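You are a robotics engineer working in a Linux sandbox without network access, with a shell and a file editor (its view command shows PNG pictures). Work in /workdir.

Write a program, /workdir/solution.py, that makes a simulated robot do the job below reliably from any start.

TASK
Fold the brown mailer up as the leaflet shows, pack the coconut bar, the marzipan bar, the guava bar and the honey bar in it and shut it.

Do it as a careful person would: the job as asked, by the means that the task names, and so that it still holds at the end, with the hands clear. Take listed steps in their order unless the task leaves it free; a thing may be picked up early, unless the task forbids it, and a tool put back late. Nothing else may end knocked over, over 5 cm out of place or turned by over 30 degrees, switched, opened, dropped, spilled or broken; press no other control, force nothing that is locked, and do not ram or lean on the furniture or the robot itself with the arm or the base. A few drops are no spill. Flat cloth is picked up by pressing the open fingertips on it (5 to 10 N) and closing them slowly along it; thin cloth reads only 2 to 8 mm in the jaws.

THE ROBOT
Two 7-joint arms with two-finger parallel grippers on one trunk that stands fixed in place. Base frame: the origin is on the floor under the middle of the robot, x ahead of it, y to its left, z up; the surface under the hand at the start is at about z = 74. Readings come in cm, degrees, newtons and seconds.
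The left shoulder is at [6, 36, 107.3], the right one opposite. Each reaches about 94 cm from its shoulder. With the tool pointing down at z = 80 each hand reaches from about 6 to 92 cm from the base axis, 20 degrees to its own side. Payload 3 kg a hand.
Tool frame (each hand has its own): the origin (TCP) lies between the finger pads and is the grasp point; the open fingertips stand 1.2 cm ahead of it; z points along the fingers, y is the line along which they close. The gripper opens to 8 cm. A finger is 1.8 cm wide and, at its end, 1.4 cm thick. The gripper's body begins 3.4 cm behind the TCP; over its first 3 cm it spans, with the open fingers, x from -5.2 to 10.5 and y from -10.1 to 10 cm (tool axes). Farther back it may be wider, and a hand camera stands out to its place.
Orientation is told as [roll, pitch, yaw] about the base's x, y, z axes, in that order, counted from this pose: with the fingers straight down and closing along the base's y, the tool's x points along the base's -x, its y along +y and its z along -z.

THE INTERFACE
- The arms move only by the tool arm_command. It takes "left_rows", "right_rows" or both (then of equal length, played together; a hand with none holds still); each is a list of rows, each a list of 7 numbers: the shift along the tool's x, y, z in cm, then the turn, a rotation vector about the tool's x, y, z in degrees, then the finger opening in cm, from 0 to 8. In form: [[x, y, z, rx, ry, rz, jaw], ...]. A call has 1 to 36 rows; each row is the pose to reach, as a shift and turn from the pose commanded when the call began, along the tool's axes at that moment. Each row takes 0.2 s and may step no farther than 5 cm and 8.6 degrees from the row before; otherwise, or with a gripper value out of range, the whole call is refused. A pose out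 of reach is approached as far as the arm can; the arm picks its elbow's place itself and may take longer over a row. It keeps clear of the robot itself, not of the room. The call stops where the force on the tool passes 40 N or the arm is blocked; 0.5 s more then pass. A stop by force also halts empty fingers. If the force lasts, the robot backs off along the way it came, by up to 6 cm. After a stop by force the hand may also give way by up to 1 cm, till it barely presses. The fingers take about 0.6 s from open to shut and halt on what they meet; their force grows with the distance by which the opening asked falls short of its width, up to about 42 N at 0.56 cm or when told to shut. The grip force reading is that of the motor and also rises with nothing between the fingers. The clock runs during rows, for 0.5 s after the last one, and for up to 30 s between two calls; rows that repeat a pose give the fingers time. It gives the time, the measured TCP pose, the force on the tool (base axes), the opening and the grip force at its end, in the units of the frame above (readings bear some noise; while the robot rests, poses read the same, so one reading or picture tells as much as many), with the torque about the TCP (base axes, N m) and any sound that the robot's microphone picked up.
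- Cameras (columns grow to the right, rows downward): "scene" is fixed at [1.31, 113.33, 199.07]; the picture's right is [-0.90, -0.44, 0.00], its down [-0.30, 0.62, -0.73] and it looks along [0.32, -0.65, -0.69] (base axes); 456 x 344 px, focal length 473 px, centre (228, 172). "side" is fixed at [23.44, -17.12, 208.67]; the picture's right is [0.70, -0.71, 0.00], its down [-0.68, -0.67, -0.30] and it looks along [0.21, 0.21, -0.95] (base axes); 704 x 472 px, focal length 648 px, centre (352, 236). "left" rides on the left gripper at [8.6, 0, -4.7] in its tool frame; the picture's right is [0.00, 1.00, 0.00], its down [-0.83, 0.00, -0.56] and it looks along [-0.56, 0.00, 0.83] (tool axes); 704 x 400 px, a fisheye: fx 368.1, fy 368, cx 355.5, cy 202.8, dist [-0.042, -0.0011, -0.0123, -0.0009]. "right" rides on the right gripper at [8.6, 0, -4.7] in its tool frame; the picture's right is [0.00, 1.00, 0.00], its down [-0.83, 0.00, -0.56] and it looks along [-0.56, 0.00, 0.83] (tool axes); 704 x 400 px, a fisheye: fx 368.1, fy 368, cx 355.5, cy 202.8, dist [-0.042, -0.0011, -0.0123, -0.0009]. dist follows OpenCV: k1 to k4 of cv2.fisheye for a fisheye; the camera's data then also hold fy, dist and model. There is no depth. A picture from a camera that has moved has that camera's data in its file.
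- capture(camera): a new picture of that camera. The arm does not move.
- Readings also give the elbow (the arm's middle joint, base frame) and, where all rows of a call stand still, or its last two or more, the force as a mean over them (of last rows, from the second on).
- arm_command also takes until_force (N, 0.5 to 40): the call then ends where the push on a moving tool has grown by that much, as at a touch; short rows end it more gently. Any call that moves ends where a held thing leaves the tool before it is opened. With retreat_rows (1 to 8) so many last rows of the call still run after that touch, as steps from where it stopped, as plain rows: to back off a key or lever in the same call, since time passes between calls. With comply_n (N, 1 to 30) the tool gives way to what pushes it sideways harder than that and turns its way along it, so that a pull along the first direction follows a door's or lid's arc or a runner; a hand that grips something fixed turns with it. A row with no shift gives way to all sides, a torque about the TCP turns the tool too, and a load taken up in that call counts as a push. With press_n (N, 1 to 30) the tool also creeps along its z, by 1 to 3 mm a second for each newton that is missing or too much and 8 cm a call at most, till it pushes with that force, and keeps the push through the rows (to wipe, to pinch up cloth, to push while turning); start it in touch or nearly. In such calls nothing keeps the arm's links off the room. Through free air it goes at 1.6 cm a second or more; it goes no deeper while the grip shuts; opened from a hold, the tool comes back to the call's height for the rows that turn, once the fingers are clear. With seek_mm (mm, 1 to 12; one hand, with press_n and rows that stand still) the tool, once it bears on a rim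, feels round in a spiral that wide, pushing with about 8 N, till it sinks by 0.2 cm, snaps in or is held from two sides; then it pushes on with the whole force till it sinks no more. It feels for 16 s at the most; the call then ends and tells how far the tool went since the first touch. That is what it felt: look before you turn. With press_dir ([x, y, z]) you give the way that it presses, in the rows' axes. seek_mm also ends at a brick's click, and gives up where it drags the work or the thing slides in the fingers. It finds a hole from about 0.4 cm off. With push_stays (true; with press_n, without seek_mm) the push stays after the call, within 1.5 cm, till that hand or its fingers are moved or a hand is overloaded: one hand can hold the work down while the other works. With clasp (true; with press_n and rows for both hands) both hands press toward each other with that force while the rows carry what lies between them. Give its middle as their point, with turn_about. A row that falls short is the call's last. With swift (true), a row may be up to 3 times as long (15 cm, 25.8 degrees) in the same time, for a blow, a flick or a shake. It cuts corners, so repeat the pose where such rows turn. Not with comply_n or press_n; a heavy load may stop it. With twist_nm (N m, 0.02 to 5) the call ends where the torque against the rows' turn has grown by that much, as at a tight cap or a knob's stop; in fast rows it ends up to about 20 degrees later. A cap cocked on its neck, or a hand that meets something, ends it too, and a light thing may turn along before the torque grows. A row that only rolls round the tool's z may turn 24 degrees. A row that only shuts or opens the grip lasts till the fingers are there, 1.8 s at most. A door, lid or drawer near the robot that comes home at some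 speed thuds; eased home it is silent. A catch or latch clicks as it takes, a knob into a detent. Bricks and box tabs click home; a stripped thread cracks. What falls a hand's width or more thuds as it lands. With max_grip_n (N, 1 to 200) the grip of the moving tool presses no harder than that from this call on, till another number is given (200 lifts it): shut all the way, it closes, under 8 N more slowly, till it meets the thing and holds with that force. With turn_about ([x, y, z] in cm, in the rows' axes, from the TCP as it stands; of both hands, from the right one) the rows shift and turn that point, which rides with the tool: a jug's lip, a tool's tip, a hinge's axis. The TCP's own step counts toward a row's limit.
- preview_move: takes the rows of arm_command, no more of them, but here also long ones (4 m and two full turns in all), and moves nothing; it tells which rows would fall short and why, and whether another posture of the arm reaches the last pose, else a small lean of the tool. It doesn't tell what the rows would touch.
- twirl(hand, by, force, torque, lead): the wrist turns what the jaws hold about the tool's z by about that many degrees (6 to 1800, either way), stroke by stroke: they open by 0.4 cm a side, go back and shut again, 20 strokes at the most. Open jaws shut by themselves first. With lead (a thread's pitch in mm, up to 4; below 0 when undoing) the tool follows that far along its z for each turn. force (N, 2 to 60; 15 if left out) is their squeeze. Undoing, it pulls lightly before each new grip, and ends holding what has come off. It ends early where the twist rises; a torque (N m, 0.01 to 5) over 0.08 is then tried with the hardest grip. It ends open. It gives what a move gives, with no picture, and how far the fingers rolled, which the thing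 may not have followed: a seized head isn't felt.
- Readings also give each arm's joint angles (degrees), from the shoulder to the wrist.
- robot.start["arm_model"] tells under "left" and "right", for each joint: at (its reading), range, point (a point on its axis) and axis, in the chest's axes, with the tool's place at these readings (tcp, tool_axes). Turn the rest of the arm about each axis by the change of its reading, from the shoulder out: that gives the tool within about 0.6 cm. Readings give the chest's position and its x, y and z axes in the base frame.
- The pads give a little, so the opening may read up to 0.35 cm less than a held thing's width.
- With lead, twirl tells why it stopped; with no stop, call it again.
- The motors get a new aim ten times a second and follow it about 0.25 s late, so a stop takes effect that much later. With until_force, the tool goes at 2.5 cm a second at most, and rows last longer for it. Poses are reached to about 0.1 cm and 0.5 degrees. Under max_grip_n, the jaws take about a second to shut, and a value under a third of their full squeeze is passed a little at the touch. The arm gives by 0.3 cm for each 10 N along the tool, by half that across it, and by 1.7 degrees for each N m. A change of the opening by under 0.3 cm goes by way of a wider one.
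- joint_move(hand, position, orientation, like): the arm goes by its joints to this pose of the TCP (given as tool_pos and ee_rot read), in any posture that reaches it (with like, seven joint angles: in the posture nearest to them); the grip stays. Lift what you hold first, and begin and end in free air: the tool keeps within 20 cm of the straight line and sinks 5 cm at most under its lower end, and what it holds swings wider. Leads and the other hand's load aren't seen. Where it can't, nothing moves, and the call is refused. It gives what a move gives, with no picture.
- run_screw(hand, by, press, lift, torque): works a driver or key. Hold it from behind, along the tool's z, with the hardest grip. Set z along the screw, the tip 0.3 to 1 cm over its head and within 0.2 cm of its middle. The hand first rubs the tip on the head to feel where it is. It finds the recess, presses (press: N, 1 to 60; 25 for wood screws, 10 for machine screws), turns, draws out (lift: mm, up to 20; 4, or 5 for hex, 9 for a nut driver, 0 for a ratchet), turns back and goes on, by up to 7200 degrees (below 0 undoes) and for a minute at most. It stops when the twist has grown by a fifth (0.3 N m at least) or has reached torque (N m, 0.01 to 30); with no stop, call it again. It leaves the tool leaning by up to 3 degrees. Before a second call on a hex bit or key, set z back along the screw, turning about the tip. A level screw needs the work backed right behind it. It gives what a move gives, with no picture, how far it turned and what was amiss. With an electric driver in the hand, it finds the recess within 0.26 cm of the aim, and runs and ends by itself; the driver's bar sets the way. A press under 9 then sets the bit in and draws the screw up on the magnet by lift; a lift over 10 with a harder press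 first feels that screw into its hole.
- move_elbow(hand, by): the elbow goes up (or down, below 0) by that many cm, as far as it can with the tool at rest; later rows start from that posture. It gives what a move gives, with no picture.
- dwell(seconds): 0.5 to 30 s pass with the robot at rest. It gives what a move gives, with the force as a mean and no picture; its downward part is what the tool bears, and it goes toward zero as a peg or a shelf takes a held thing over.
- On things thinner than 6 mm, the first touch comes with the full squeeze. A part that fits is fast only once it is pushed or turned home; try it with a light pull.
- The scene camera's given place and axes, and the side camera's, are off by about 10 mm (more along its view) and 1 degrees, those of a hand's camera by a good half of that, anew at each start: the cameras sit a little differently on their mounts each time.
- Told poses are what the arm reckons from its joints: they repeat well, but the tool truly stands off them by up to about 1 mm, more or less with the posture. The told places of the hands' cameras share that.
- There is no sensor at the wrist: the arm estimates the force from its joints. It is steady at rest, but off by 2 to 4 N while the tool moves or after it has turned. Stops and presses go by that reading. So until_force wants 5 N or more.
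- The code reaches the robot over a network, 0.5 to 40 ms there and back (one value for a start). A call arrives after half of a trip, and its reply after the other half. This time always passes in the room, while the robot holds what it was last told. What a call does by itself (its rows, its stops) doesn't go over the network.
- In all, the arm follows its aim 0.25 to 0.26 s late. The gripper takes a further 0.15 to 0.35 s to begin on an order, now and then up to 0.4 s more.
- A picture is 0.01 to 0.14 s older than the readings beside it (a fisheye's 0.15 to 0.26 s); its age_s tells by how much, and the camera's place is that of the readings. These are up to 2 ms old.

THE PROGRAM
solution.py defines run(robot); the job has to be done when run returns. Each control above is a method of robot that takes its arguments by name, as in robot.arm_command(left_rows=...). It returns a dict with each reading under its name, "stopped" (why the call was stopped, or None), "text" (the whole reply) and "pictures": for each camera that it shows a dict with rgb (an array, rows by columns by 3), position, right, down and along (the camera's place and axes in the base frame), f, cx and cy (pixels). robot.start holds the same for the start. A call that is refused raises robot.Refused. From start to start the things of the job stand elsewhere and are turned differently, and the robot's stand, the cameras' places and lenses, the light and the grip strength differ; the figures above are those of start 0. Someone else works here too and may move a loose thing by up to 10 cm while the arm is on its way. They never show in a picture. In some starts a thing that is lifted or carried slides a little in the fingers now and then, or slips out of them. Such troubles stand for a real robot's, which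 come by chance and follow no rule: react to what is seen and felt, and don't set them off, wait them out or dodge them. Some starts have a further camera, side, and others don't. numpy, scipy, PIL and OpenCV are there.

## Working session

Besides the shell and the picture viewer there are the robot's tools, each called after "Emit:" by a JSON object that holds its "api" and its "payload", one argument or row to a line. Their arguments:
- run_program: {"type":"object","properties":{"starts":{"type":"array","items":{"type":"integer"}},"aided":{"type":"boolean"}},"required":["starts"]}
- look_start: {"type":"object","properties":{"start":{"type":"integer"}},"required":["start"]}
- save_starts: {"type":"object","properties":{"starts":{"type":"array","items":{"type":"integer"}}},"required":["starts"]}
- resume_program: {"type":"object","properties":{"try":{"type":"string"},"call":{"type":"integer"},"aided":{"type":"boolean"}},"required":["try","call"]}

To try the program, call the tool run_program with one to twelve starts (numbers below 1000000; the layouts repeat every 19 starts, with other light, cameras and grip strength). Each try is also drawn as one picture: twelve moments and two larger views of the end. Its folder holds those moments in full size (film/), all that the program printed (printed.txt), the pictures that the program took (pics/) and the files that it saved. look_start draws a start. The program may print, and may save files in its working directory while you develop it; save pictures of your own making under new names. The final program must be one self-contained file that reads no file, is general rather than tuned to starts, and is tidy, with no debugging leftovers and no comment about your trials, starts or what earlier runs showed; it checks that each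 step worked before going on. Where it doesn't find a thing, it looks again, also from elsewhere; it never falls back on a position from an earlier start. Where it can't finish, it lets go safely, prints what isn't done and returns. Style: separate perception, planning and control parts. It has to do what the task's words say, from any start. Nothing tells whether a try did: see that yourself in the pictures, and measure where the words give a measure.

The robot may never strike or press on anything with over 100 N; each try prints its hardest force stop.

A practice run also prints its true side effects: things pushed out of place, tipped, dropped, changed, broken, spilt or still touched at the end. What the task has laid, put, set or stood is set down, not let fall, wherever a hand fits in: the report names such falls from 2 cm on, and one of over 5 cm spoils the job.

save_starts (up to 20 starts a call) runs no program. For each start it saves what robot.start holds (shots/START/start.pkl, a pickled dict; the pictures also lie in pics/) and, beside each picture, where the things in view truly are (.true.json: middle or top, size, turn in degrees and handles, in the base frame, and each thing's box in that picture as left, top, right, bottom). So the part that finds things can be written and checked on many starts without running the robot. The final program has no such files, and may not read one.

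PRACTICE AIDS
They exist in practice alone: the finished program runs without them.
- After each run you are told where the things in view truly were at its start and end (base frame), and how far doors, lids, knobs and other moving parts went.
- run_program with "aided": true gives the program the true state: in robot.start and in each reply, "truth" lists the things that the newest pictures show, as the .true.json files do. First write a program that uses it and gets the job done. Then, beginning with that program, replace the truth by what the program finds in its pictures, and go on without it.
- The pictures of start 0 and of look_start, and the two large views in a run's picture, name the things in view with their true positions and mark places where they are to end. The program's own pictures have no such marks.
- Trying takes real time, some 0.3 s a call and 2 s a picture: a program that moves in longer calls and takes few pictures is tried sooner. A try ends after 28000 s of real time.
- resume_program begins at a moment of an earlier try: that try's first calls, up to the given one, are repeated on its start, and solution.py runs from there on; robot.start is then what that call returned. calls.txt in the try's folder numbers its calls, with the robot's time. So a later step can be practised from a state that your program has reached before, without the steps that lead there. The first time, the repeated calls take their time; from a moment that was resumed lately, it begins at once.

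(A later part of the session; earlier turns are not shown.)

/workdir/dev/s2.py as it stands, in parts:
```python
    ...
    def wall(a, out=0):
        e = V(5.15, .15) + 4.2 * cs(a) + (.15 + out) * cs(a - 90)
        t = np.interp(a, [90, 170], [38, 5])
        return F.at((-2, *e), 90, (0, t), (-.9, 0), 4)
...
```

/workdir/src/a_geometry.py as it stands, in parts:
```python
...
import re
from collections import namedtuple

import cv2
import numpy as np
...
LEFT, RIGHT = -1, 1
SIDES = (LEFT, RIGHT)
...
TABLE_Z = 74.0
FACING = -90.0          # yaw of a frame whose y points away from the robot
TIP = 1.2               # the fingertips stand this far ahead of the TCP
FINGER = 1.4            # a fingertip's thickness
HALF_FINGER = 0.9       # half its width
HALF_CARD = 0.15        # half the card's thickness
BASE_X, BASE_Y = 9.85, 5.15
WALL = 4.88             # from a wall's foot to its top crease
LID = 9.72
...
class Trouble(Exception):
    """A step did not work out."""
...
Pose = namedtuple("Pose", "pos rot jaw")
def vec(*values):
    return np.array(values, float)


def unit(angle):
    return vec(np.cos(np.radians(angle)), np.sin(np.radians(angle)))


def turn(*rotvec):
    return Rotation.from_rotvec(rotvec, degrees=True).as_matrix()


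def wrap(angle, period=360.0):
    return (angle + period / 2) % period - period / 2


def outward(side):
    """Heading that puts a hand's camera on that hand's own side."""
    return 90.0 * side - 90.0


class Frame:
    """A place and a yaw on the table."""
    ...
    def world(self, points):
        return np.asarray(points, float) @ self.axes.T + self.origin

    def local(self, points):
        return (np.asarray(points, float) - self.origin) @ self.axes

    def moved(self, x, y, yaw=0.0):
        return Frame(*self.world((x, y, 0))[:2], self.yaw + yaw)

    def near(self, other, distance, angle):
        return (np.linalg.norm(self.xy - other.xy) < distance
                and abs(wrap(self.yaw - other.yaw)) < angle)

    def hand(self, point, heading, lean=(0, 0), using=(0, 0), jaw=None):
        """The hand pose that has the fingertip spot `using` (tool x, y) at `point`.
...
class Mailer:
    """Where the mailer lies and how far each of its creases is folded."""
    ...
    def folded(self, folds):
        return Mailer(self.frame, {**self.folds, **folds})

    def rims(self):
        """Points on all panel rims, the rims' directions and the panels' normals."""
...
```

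```bash
cd /workdir && cat > src/c_planning.py <<'E'


# ----------------------------------------------------------------------------
# Planning
# ----------------------------------------------------------------------------

PIVOT = 3.2             # the flat mailer turns in the least room about this y
TURNING_ROOM = 21.7     # the radius that it then sweeps
WORK_ROOM = 30.0        # the hands need this much free table to either side
OUTER_SLOT, INNER_SLOT = 5.4, 1.8


class Move:
    """Waypoints for one hand or both, with the largest step (cm) and swing (degrees) per row.

    `wait` repeats the last row; `settle` marks an end in free air, where the measured pose
    becomes the new reference. Further options go to the robot's arm command.
    """

    def __init__(self, paths, step=4.0, swing=7.3, wait=0, settle=False, **options):
        self.paths = {side: [path] if isinstance(path, Pose) else list(path)
                      for side, path in paths.items()}
        self.step, self.swing, self.wait, self.settle = step, swing, wait, settle
        self.options = options


Hold = namedtuple("Hold", "take release")


def on_panel(hinge, angle, radius, off=HALF_CARD):
    """In a section across a crease: the point just behind a panel that stands at `angle`."""
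    return vec(*hinge) + radius * unit(angle) + off * unit(angle - 90)


def behind_flap(angle, radius, half_size):
    """The middle of a square fingertip that touches a flap from behind, from its hinge."""
    return on_panel((0, 0), angle, radius, HALF_CARD + np.abs(unit(angle - 90)) @ half_size)


def both_hands(pose_of, **options):
    return Move({side: pose_of(side) for side in SIDES}, **options)


# Looking ---------------------------------------------------------------------

def survey_moves(shift):
    """High views of the table: one wide across it and one from either side."""
    spot = Frame(50, 0, FACING).moved(*shift)
    return [both_hands(lambda side: spot.hand((22 * side, -2, 32), -90, (0, 22), jaw=8), settle=True),
            both_hands(lambda side: spot.hand((24 * side, 0, 34), outward(side), jaw=8), settle=True)]


def view_from_above(box):
    x, y = box.moved(0, PIVOT).xy
    spot = Frame(np.clip(x, 36, 62), np.clip(y, -12, 12), FACING)
    return both_hands(lambda side: spot.hand((16 * side, 0, 22), outward(side), jaw=8), settle=True)


def view_from_front(box):
    def pose(side):
        heading = 35 * side - 90
        return box.hand((18 * side, -9, 21), 50 * side - 90, 14 * unit(heading), jaw=8)
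    return both_hands(pose, settle=True)


def back_off(poses):
    """Open a little, slide out along the fingers, and go up and apart."""
    def path(side):
        pose = poses[side]
        out = pose.pos - 8 * pose.rot[:, 2]
        return [pose._replace(pos=pos, jaw=None) for pos in (out, out + (0, -6 * side, 6))]
    return [both_hands(lambda side: poses[side]._replace(jaw=min(poses[side].jaw + 2.5, 8)), wait=3),
            both_hands(path, step=1.5, settle=True)]


# Sliding the flat mailer -------------------------------------------------------

def edge_place(table):
    """Where the front wall sticks out over the table's edge, to be lifted from below."""
    return table.moved(0, 7.8)


def work_place(table):
    return table.moved(0, max(np.clip(table.xy[0] + 17, 41, 50) - table.xy[0], 9))


def slide_route(box, table):
    """The poses, one for each stroke, by which the flat mailer gets to the edge place."""
    goal = edge_place(table)
    swing = wrap(goal.yaw - box.yaw)
    if abs(swing) < 20:
        return [goal]
    pivot = table.moved(0, max(15.5, STAND_X + TURNING_ROOM - table.xy[0])).xy
    yaws = np.linspace(box.yaw, box.yaw + swing, int(abs(swing) // 62) + 2)
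    route = [Frame(*pivot, yaw).moved(0, -PIVOT) for yaw in yaws] + [goal]
    return route[box.near(route[0], 2.5, 1):]


def pivot_between(start, end, share):
    first, last = start.moved(0, PIVOT), end.moved(0, PIVOT)
    return Frame(*first.xy + share * (last.xy - first.xy), start.yaw + share * wrap(end.yaw - start.yaw))


def slide_stroke(box, goal):
    """Both hands press on the flat mailer with their fingertips and slide it to `goal`."""
    def poses(side, shares, z):
        swing = wrap(goal.yaw - box.yaw)
        return [Frame(*pivot_between(box, goal, share).xy, FACING + swing * (share - 0.5)).hand(
            (10 * side, 0, z), outward(side), (15 * side, 0), (HALF_FINGER, 0), 0) for share in shares]
    return [both_hands(lambda side: poses(side, [0], 7), settle=True),
            both_hands(lambda side: poses(side, [0], 1.5)),
            both_hands(lambda side: poses(side, [0], -0.15), step=0.5, wait=2),
            both_hands(lambda side: poses(side, np.linspace(0, 1, 7)[1:], -0.15), step=0.8, swing=3.6),
            both_hands(lambda side: poses(side, [1], 8))]


# Front and back wall -----------------------------------------------------------

def crease_front(box):
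    """The right hand holds the base down; the left wedges the overhanging wall up."""
    def press(y, z):
        return box.hand((0, y, z), 90, (0, 22), (HALF_FINGER, 0), 4)

    def wedge(y, z):
        return box.hand((0, y, z), -90, (0, -22), (-HALF_FINGER, 0), 4)

    def lift(angle):
        preload = np.interp(angle, [10, 35], [0.5, 0])
        rim = on_panel((-BASE_Y, HALF_CARD), 180 - angle, 4.85 - preload, -HALF_CARD)
        return wedge(*rim + np.interp(angle, [0, 30, 100], [0.8, 1.4, 0.9]) * unit(-68))

    return [Move({LEFT: [box.hand((-22, -6, 12), -90), wedge(-11, 8)],
                  RIGHT: [box.hand((14, 4, 12), 90, (0, 22)), press(3, 8)]}, settle=True),
            Move({LEFT: wedge(-10.8, -0.7), RIGHT: press(0, 1.5)}, step=2),
            Move({RIGHT: press(0, -0.65)}, step=0.5, wait=2),
            Move({LEFT: [lift(angle) for angle in (0, 5, 10, 15, *range(20, 101, 10))]}, step=0.5),
            Move({LEFT: [lift(80), lift(60), lift(45), wedge(-10, 3), wedge(-11, 8)]}, step=1.5),
            Move({RIGHT: press(3, 8)}),
            Move({LEFT: box.hand((-20, -6, 14), -90), RIGHT: box.hand((22, 4, 14), 0)}, settle=True)]


def wall_pinch(box, side, x, y=-BASE_Y, z=0.6, jaw=0, lean=0):
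    return box.hand((x, y, z), outward(side), (lean * side, 0), jaw=jaw)


def carried(box, pose, shift, pitch=0):
    """`pose`, pitched about the front wall's crease and then shifted."""
    crease, tilt = box.world((0, -BASE_Y, HALF_CARD)), turn(*box.axes[:, 0] * pitch)
    return Pose(crease + tilt @ (pose.pos - crease) + box.axes @ shift, tilt @ pose.rot, pose.jaw)


def deep_hold(mailer, side, x=7.3):
    """Pinch the front wall from above, right down to its foot, which sets it upright."""
    box = mailer.frame
    pinch = partial(wall_pinch, box, side, x * side)
    y, jaw = (-BASE_Y, 3.5) if mailer.folds["front"] > 75 else (-7.3, 8)
    beside = box.hand((18 * side, -8, 12), outward(side), jaw=jaw)
    return Hold([Move({side: [beside, pinch(y, 7, jaw)]}, settle=True),
                 Move({side: pinch(y, jaw=jaw)}, step=1.5, wait=1),
                 Move({side: [pinch(y, jaw=3.5), pinch()]}, step=0.5, wait=5, max_grip_n=200)],
                [Move({side: pinch(jaw=jaw)}, wait=4),
                 Move({side: [pinch(y, 1), pinch(y, 7)]}, step=2),
                 Move({side: beside}, settle=True)])


def crease_back(box):
    """With the back wall pressed down, swing the base up by the pinched front wall."""
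    def press(z):
        return box.hand((6, 8.8, z), 60, 28 * unit(60), (HALF_FINGER, 0), 0)

    def swing(*angles):
        pinch = wall_pinch(box, LEFT, -3)
        return [carried(box, pinch, vec(0, *2 * BASE_Y * (unit(180 - angle) + (1, 0))), -0.35 * angle)
                for angle in angles]

    return [Move({RIGHT: [box.hand((16, 12, 12), 60, jaw=0), press(5), press(1.5)]}, settle=True),
            Move({RIGHT: press(-0.6)}, step=0.4, wait=1),
            Move({LEFT: swing(5, 10, 20, 30, 40, 50, 62)}, step=1),
            Move({LEFT: swing(50, 40, 30)}, step=2),
            Move({RIGHT: [press(2), box.hand((20, 14, 6), 60, 20 * unit(60)), box.hand((26, 4, 12), 0)]}),
            Move({LEFT: swing(20, 10, 3)}, step=2),
            Move({LEFT: swing(0)}, step=0.3)]


def raise_back(box):
    """Get a finger under the lifted lid and push it well past upright, so that it stays up."""
    def press(z):
        return box.hand((-18.3, 0, z), outward(LEFT), (-18, 0), (HALF_FINGER, 0), 5.5)

    def push(angle, out=0):
        spot = on_panel((BASE_Y, HALF_CARD - np.interp(angle, [60, 90], [2, 0])), angle, 16)
        return box.hand((6.8 + out, *spot), outward(RIGHT), (34, 0), (-HALF_FINGER, FINGER), 0)

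    return [Move({LEFT: [press(9), press(2.5)], RIGHT: [box.hand((22, 14, 12), 0, jaw=0), push(17, 7)]},
                 settle=True),
            Move({LEFT: press(-0.6)}, step=0.4, wait=1),
            Move({RIGHT: [push(angle) for angle in (17, *range(30, 131, 10), 138)]}, step=2),
            Move({RIGHT: [push(angle) for angle in (130, 115, 100, 85, 70, 60)] + [push(60, 9)]}, step=3),
            Move({LEFT: [press(6), box.hand((-22, -4, 14), outward(LEFT))],
                  RIGHT: [push(60, 14), box.hand((24, 0, 18), outward(RIGHT))]}, settle=True)]


def tow(goal, side):
    return Move({side: wall_pinch(goal, side, 7.3 * side)}, step=1, swing=3, wait=1)


# Side walls ------------------------------------------------------------------

def fold_ears(box, side):
    """Sweep both ears of one side far inward, with one finger of the open hand."""
    def front_ear(angle):
        x, y = behind_flap(angle, 3.2, (0.87, 0.7))
        return 9.5 + x, y - BASE_Y

    def back_ear(angle, radius, half_size):
        x, y = behind_flap(angle, radius, half_size)
        return 9.5 + x, 6.5 - y

    def from_side(x, y, z, lean):
        return box.hand((x * side, y, z), outward(side), (lean * side, 0), (0, -4.7 * side), 8)

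    def from_front(x, y, z=2.8):
        return box.hand((x * side, y, z), -90, (0, -30), (0, 4.7 * side), 8)

    def front_sweep(angles, z=2.8):
        return [from_side(*front_ear(angle), z, 20) for angle in angles]

    def back_sweep(angles):
        return [from_front(*back_ear(angle, 3.2, (0.7, 0.8))) for angle in angles]

    return [
        Move({side: front_sweep([-25], 9.8) + front_sweep([-25])}, settle=True),
        Move({side: front_sweep(range(0, 166, 15))}, step=1, wait=1),
        Move({side: front_sweep((135, 105, 75)) + [
            from_side(13.5, -2.5, 6.5, 25), from_side(13.5, 8.8, 6.5, 33), from_side(13.3, 8.8, 3, 33)]}, step=2),
        Move({side: [from_side(*back_ear(angle, 3.4, (0.87, 0.7)), 3, 33) for angle in range(0, 76, 15)]},
             step=1, wait=1),
        Move({side: [from_side(17, 4.5, 3.5, 30), from_side(20, 2, 8, 15), from_front(18, 3, 6),
                     from_front(15.5, 6)]}, step=2.5, settle=True),
        Move({side: back_sweep(range(45, 166, 15))}, step=1, wait=1),
        Move({side: back_sweep((135, 105, 75)) + [from_front(14, 2.5, 7), box.hand((22 * side, 0, 10), -90)]},
             step=2, settle=True)]


def raise_side(box, side):
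    """The holding hand lifts the mailer and sets its side flap down on a finger, which folds it up."""
    pinch = wall_pinch(box, -side, -7.3 * side)

    def lifted(height, pitch=0):
        return carried(box, pinch, vec(0, 0, height), pitch)

    def finger(x, z, lean=35):
        return box.hand((x * side, 0, z), outward(side), (lean * side, 0), (-HALF_FINGER, 0), 0)

    def under(angle):
        lean = np.interp(angle, [30, 70], [35, 25])
        return finger(*on_panel((BASE_X, HALF_CARD), angle, 10.4) - 2 * unit(90 - lean), lean)

    return [Move({side: finger(24, 9, 20)}, settle=True),
            Move({-side: [lifted(0.5), lifted(8.5, 36)], side: [finger(24, 9, 20), finger(22.5, 4.2)]},
                 step=2, swing=6.4),
            Move({side: finger(18.9, 4.2)}, step=1.5),
            Move({-side: lifted(0.6), side: under(33)}, step=1, swing=4.5),
            Move({-side: lifted(-0.2)}, step=0.25),
            Move({side: [under(angle) for angle in (42, 51, 60, 70)]}, step=1),
            Move({side: [under(55), under(42), finger(21, 7, 25), finger(22, 11, 5)]}, step=2.5, settle=True)]


def ear_hold(mailer, side):
    """Hold the front and back wall upright by pressing on both ear tips of one side."""
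    box = mailer.frame

    def press(y, z):
        return box.hand((9.9 * side, y, z), 45 * side - 90, (12 * side, 0), jaw=0)

    def on_back_ear(wall_angle):
        y, z = on_panel((BASE_Y, HALF_CARD), wall_angle, 3.75, -3.3)
        return press(y - 1.3, z)

    beside = box.hand((16 * side, -2, 11), 45 * side - 90, jaw=0)
    return Hold([Move({side: [beside, press(2.9, 7)]}, settle=True),
                 Move({side: [on_back_ear(angle) for angle in (60, 70, 80, 91)]}, step=0.4, wait=1),
                 Move({side: press(0, 3.2)}, step=0.3, wait=1)],
                [Move({side: [press(0, 7), beside]}, step=2, settle=True)])


def roll_side(box, side):
    """Push the side flap upright, roll it over the ears and pinch it; then press its tab home."""
    def finger(x, z, jaw, face=FINGER):
        return box.hand((x * side, -1, z), -90, (0, -5), (0, side * (jaw / 2 + face)), jaw)

    def push(angle):
        return finger(*on_panel((BASE_X, HALF_CARD - 1), angle, 10.4), 0)

    def bend(angle):
        x, z = on_panel((9.5, 5.1), angle, 4.3)
        return finger(x, z, 9.3 - x)

    def pinch(jaw, z):
        return finger(9.53 - jaw / 2 if jaw < 1.2 else 10.1 - jaw, z, jaw, 0)

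    def astride(z):
        return finger(9.53 - 1.5, z, 3, 0)

    squeeze = ((3.6, 4.25), (3.2, 3.3), (2.6, 2.5), (2.2, 2.45), (1.8, 2.45), (1.45, 2.5), (1.1, 2.5), (0.8, 2.5))
    return [Move({side: [finger(21.5, 11, 0), finger(21.2, 1.2, 0)]}, settle=True),
            Move({side: [push(angle) for angle in (12, 18, 27, *range(35, 86, 10), 93)]}, step=1),
            Move({side: [bend(angle) for angle in (*range(105, 166, 15), 178)]}, step=0.5, wait=1),
            *[Move({side: pinch(jaw, z)}, step=0.3, wait=2) for jaw, z in squeeze],
            Move({side: pinch(1.15, 2.5)}, wait=2),
            Move({side: pinch(1.15, 0.1)}, step=0.25, wait=1),
            Move({side: astride(0.1)}, wait=2),
            Move({side: [astride(7), box.hand((22 * side, -5, 12), -90)]}, settle=True)]


# Bars ------------------------------------------------------------------------

BAR_GRIP_N = 12
GRIP_Z = 0.8            # the fingertips' height over a held bar's underside


def is_in_the_way(xy, box, table):
    """Whether a bar here would meet the sliding mailer or the working hands."""
    route = [box] + slide_route(box, table)
    swept = np.concatenate([Mailer(pivot_between(start, end, share).moved(0, -PIVOT)).rims()[0][:, :2]
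                            for start, end in zip(route, route[1:]) for share in np.linspace(0.1, 1, 8)])
    return abs(table.local((*xy, 0))[0]) < WORK_ROOM or np.linalg.norm(swept - xy, axis=1).min() < 5


def parking_place(bar, others, box, table):
    """The nearest free place for a bar, on its own side of the mailer."""
    side = side_of(bar, box, table)
    first = max(8, 40 - table.xy[0])
    places = [table.moved(side * x, first + y) for x in (33, 39, 45) for y in range(0, 21, 4)]
    for place in sorted(places, key=lambda place: np.linalg.norm(place.xy - bar.frame.xy)):
        if (all(np.linalg.norm(place.xy - other.frame.xy) > 9 for other in others)
                and not is_in_the_way(place.xy, box, table)):
            return place
    raise Trouble("there is no free place to put a bar aside")


def side_of(bar, box, table):
    return RIGHT if table.local(bar.frame.origin)[0] > table.local(box.moved(0, PIVOT).origin)[0] else LEFT


def pick_bar(bar, side):
    handy = FACING + 45 * side - 90
    heading = handy + wrap(bar.frame.yaw - handy, 180) - bar.frame.yaw

    def over(z, jaw):
        return bar.frame.hand((0, 0, z), heading, jaw=jaw)

    jaw = bar.size[1] + 1.6
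    return [Move({side: [over(16, 8), over(5.5, 8)]}, settle=True),
            Move({side: over(4, jaw)}, wait=2),
            Move({side: over(GRIP_Z, jaw)}, step=0.5, until_force=10),
            Move({side: over(GRIP_Z, 0)}, wait=3, max_grip_n=BAR_GRIP_N),
            Move({side: over(4.5, 0)}, step=1.5)]


def park_bar(bar, place, side):
    def over(z, jaw=0):
        return place.hand((0, 0, z), -90, jaw=jaw)

    return [Move({side: over(4.5)}, step=2.5, settle=True),
            Move({side: over(GRIP_Z + 0.05)}, step=0.8, wait=1),
            Move({side: over(GRIP_Z + 0.05, bar.size[1] + 1.6)}, wait=2),
            Move({side: [over(5.5, None), over(10, 8)]}, settle=True)]


def pack_bar(bar, box, slot, side):
    """Set a bar in the box, across it, `slot` cm from the middle.

    Next to a side wall the hand leans inward to keep its finger off the wall; in the
    middle it stays just high enough for its fingers to clear the neighbouring bars.
    """
    outer = abs(slot) > 2 * INNER_SLOT
    inward = -np.sign(slot) * outer
    low = 1.6 if outer else 2.15

    def over(z, shift=0, jaw=0):
        return box.hand((slot + inward * shift, -0.9, z), -90, (13 * inward, 0), jaw=jaw)

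    def beside(z):
        return box.hand((22 * side, -2, z), -90)

    jaw = bar.size[1] + 0.6
    return [Move({side: [beside(4.5), beside(8), over(8, 1.1)]}, step=2.5, settle=True),
            Move({side: [over(3.2, 1.1), over(2.4), over(low)]}, step=0.8, wait=1),
            Move({side: over(low, jaw=jaw)}, wait=3),
            Move({side: [over(3.4, 0.5, jaw), over(8, 1.1, jaw)]}, step=1.2),
            Move({side: beside(11)}, settle=True)]


# Lid -------------------------------------------------------------------------

def leaning_hold(mailer, side):
    """Pinch the front wall near its end, leaning outward to leave room for the other hand."""
    box = mailer.frame
    pinch = partial(wall_pinch, box, side, 7 * side, lean=18)
    way = [box.hand((22 * side, -9, 12), outward(side), (18 * side, 0), jaw=3),
           pinch(-9, 7.5, 3), pinch(-5.4, 7, 3), pinch(-5.4, 2.6, 3)]
    return Hold([Move({side: way[:3]}, settle=True),
                 Move({side: way[3]}, step=1.5),
                 Move({side: pinch(z=2.6)}, wait=3, max_grip_n=200),
                 Move({side: pinch(z=2.4)}, step=0.2)],
                [Move({side: pinch(z=2.5, jaw=3)}, wait=2),
                 Move({side: way[::-1]}, step=2.5, settle=True)])


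def frontal_hold(mailer, side):
    """Pinch the front wall nearer its middle, coming in under a wing that is already folded."""
    box = mailer.frame

    def pinch(y, z, lean, jaw=3.5, x=4):
        return box.hand((x * side, y, z), outward(side), (0, -lean), jaw=jaw)

    way = [pinch(-14, 12, 10, x=18), pinch(-10, 6.3, 18), pinch(-5.6, 6.3, 18), pinch(-5.4, 4, 12),
           pinch(-5.3, 2.7, 5)]
    return Hold([Move({side: way[:3]}, settle=True),
                 Move({side: way[3:]}, step=1.5),
                 Move({side: pinch(-5.3, 2.7, 5, 0)}, wait=3, max_grip_n=200),
                 Move({side: pinch(-5.3, 2.4, 5, 0)}, step=0.2)],
                [Move({side: way[-1]}, wait=2),
                 Move({side: way[::-1]}, step=2.5, settle=True)])


def crease_tuck(box):
    """Pull the tuck flap of the upright lid forward and down with the far finger."""
    def finger(y, z, x=5.5):
        return box.hand((x, y, z), outward(RIGHT), (25, 0), (HALF_FINGER, -4), 8)

    def pull(angle):
        return finger(*on_panel((3.4, 14.6), 90 + angle, 3.5))

    return [Move({RIGHT: [box.hand((24, -2, 22), outward(RIGHT), jaw=8), finger(7, 21.5), finger(7, 18.2)]},
                 settle=True),
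            Move({RIGHT: [pull(angle) for angle in (*range(0, 91, 15), 108)]}, step=0.7, wait=1),
            Move({RIGHT: [pull(70), pull(30), finger(5, 20), finger(8, 20, 20)]}, step=2, settle=True)]


def crease_wing(box, side):
    """Sweep a wing round to the lid's inside and pinch the two together."""
    def finger(x, y, jaw, z=10.5):
        return box.hand((x * side, y, z), outward(side), (55 * side, 0), (0, side * (jaw + FINGER) / 2), jaw)

    def sweep(angle, jaw):
        x, y = behind_flap(angle, 3, (0.52, 0.7))
        return finger(8.7 + x, BASE_Y - y, jaw)

    return [Move({side: [finger(20, 7.5, 0, 14), finger(12.2, 7.5, 0)]}, settle=True),
            Move({side: [sweep(angle, 0) for angle in range(0, 61, 15)] + [sweep(60, jaw) for jaw in range(1, 6)]},
                 step=0.8, wait=1),
            Move({side: [sweep(angle, 5) for angle in range(75, 136, 15)] + [finger(6.5, 3, 2.6), finger(6.5, 4.3, 0)]},
                 step=0.6, wait=3, max_grip_n=200),
            Move({side: finger(6.5, 0.2, 8)}, wait=4),
            Move({side: [finger(13, 0.2, 8, 13), finger(20, -2, 8, 17)]}, settle=True)]


def shut_lid(box):
    """The left hand folds lid and tuck over together and steers the tuck behind the front wall.

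    The right hand backs the box up from behind while the tuck is bent furthest.
    """
    def hinge(lid):
        return np.interp(lid, [10, 35], [5.3, 5.6]), HALF_CARD + WALL

    def roof(y, z, using, jaw):
        return box.hand((-2, y, z), outward(LEFT), (0, -15), (0, using), jaw)

    def on_tuck(lid, tuck, shift=(0, 0), jaw=4.3):
        early = lid + tuck < 105
        spot = on_panel(hinge(lid) + LID * unit(90 + lid), 90 + lid + tuck, 3.5 if early else 2.1)
        return roof(*spot + shift, -jaw / 2 - FINGER * early, jaw)

    def on_lid(lid, jaw=6.8, depth=0):
        return roof(*on_panel(hinge(lid), 90 + lid, 5.5, HALF_CARD - depth), jaw / 2, jaw)

    def backing(x, y, z):
        return box.hand((x, y, z), 90, (0, 34), (-HALF_FINGER, 0), 8)

    tipping = ((0, 40), (3, 52), (7, 65), (12, 78), (20, 86), (35, 73), (50, 60))
    tucking = ((51, 72), (52, 85), (54, 98), (56, 110), (62, 110), (68, 108), (74, 106))
    return [Move({RIGHT: [box.hand((28, 0, 14), outward(RIGHT), jaw=8), backing(26, 12, 8)],
                  LEFT: [box.hand((-20, 0, 23), outward(LEFT), jaw=4.3), on_tuck(0, 40, (1.5, 4))]}, settle=True),
            Move({LEFT: on_tuck(0, 40, (1.5, 0))}, step=2),
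            Move({LEFT: [on_tuck(*angles) for angles in tipping]}, step=0.6, wait=1),
            Move({RIGHT: [backing(16, 9, 4.2), backing(0, 8, 4.2)]}, settle=True),
            Move({RIGHT: backing(0, 5.7, 4.2)}, step=0.5),
            Move({LEFT: [on_tuck(*angles) for angles in tucking]}, step=0.5, wait=1),
            Move({LEFT: [on_lid(75, 5.4), on_lid(77)]}, step=0.2, wait=2),
            Move({RIGHT: [backing(0, 9, 6), backing(24, 12, 10), box.hand((28, 0, 14), outward(RIGHT))]}),
            Move({LEFT: [on_lid(83), on_lid(90), on_lid(90, depth=0.2)]}, step=0.2, wait=1),
            Move({LEFT: on_lid(90, depth=-8)}, settle=True)]


def press_lid(box):
    """Press the lid's front edge home with both fingertips."""
    def press(z):
        return box.hand((0, -3.4, z), -90, jaw=8)

    return [Move({LEFT: press(10)}, settle=True),
            Move({LEFT: press(4.6)}, step=0.3, wait=2, until_force=18),
            Move({LEFT: press(12)}, settle=True)]
E
python3 - <<'E'
s=open('/workdir/src/a_geometry.py').read()
s=s.replace("from collections import namedtuple\n","from collections import namedtuple\nfrom functools import partial\n")
s=s.replace("FACING = -90.0 ","STAND_X = 17.0          # the robot's stand, level with the table, ends here\nFACING = -90.0 ")
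open('/workdir/src/a_geometry.py','w').write(s)
E
```

```text
(no output)
```

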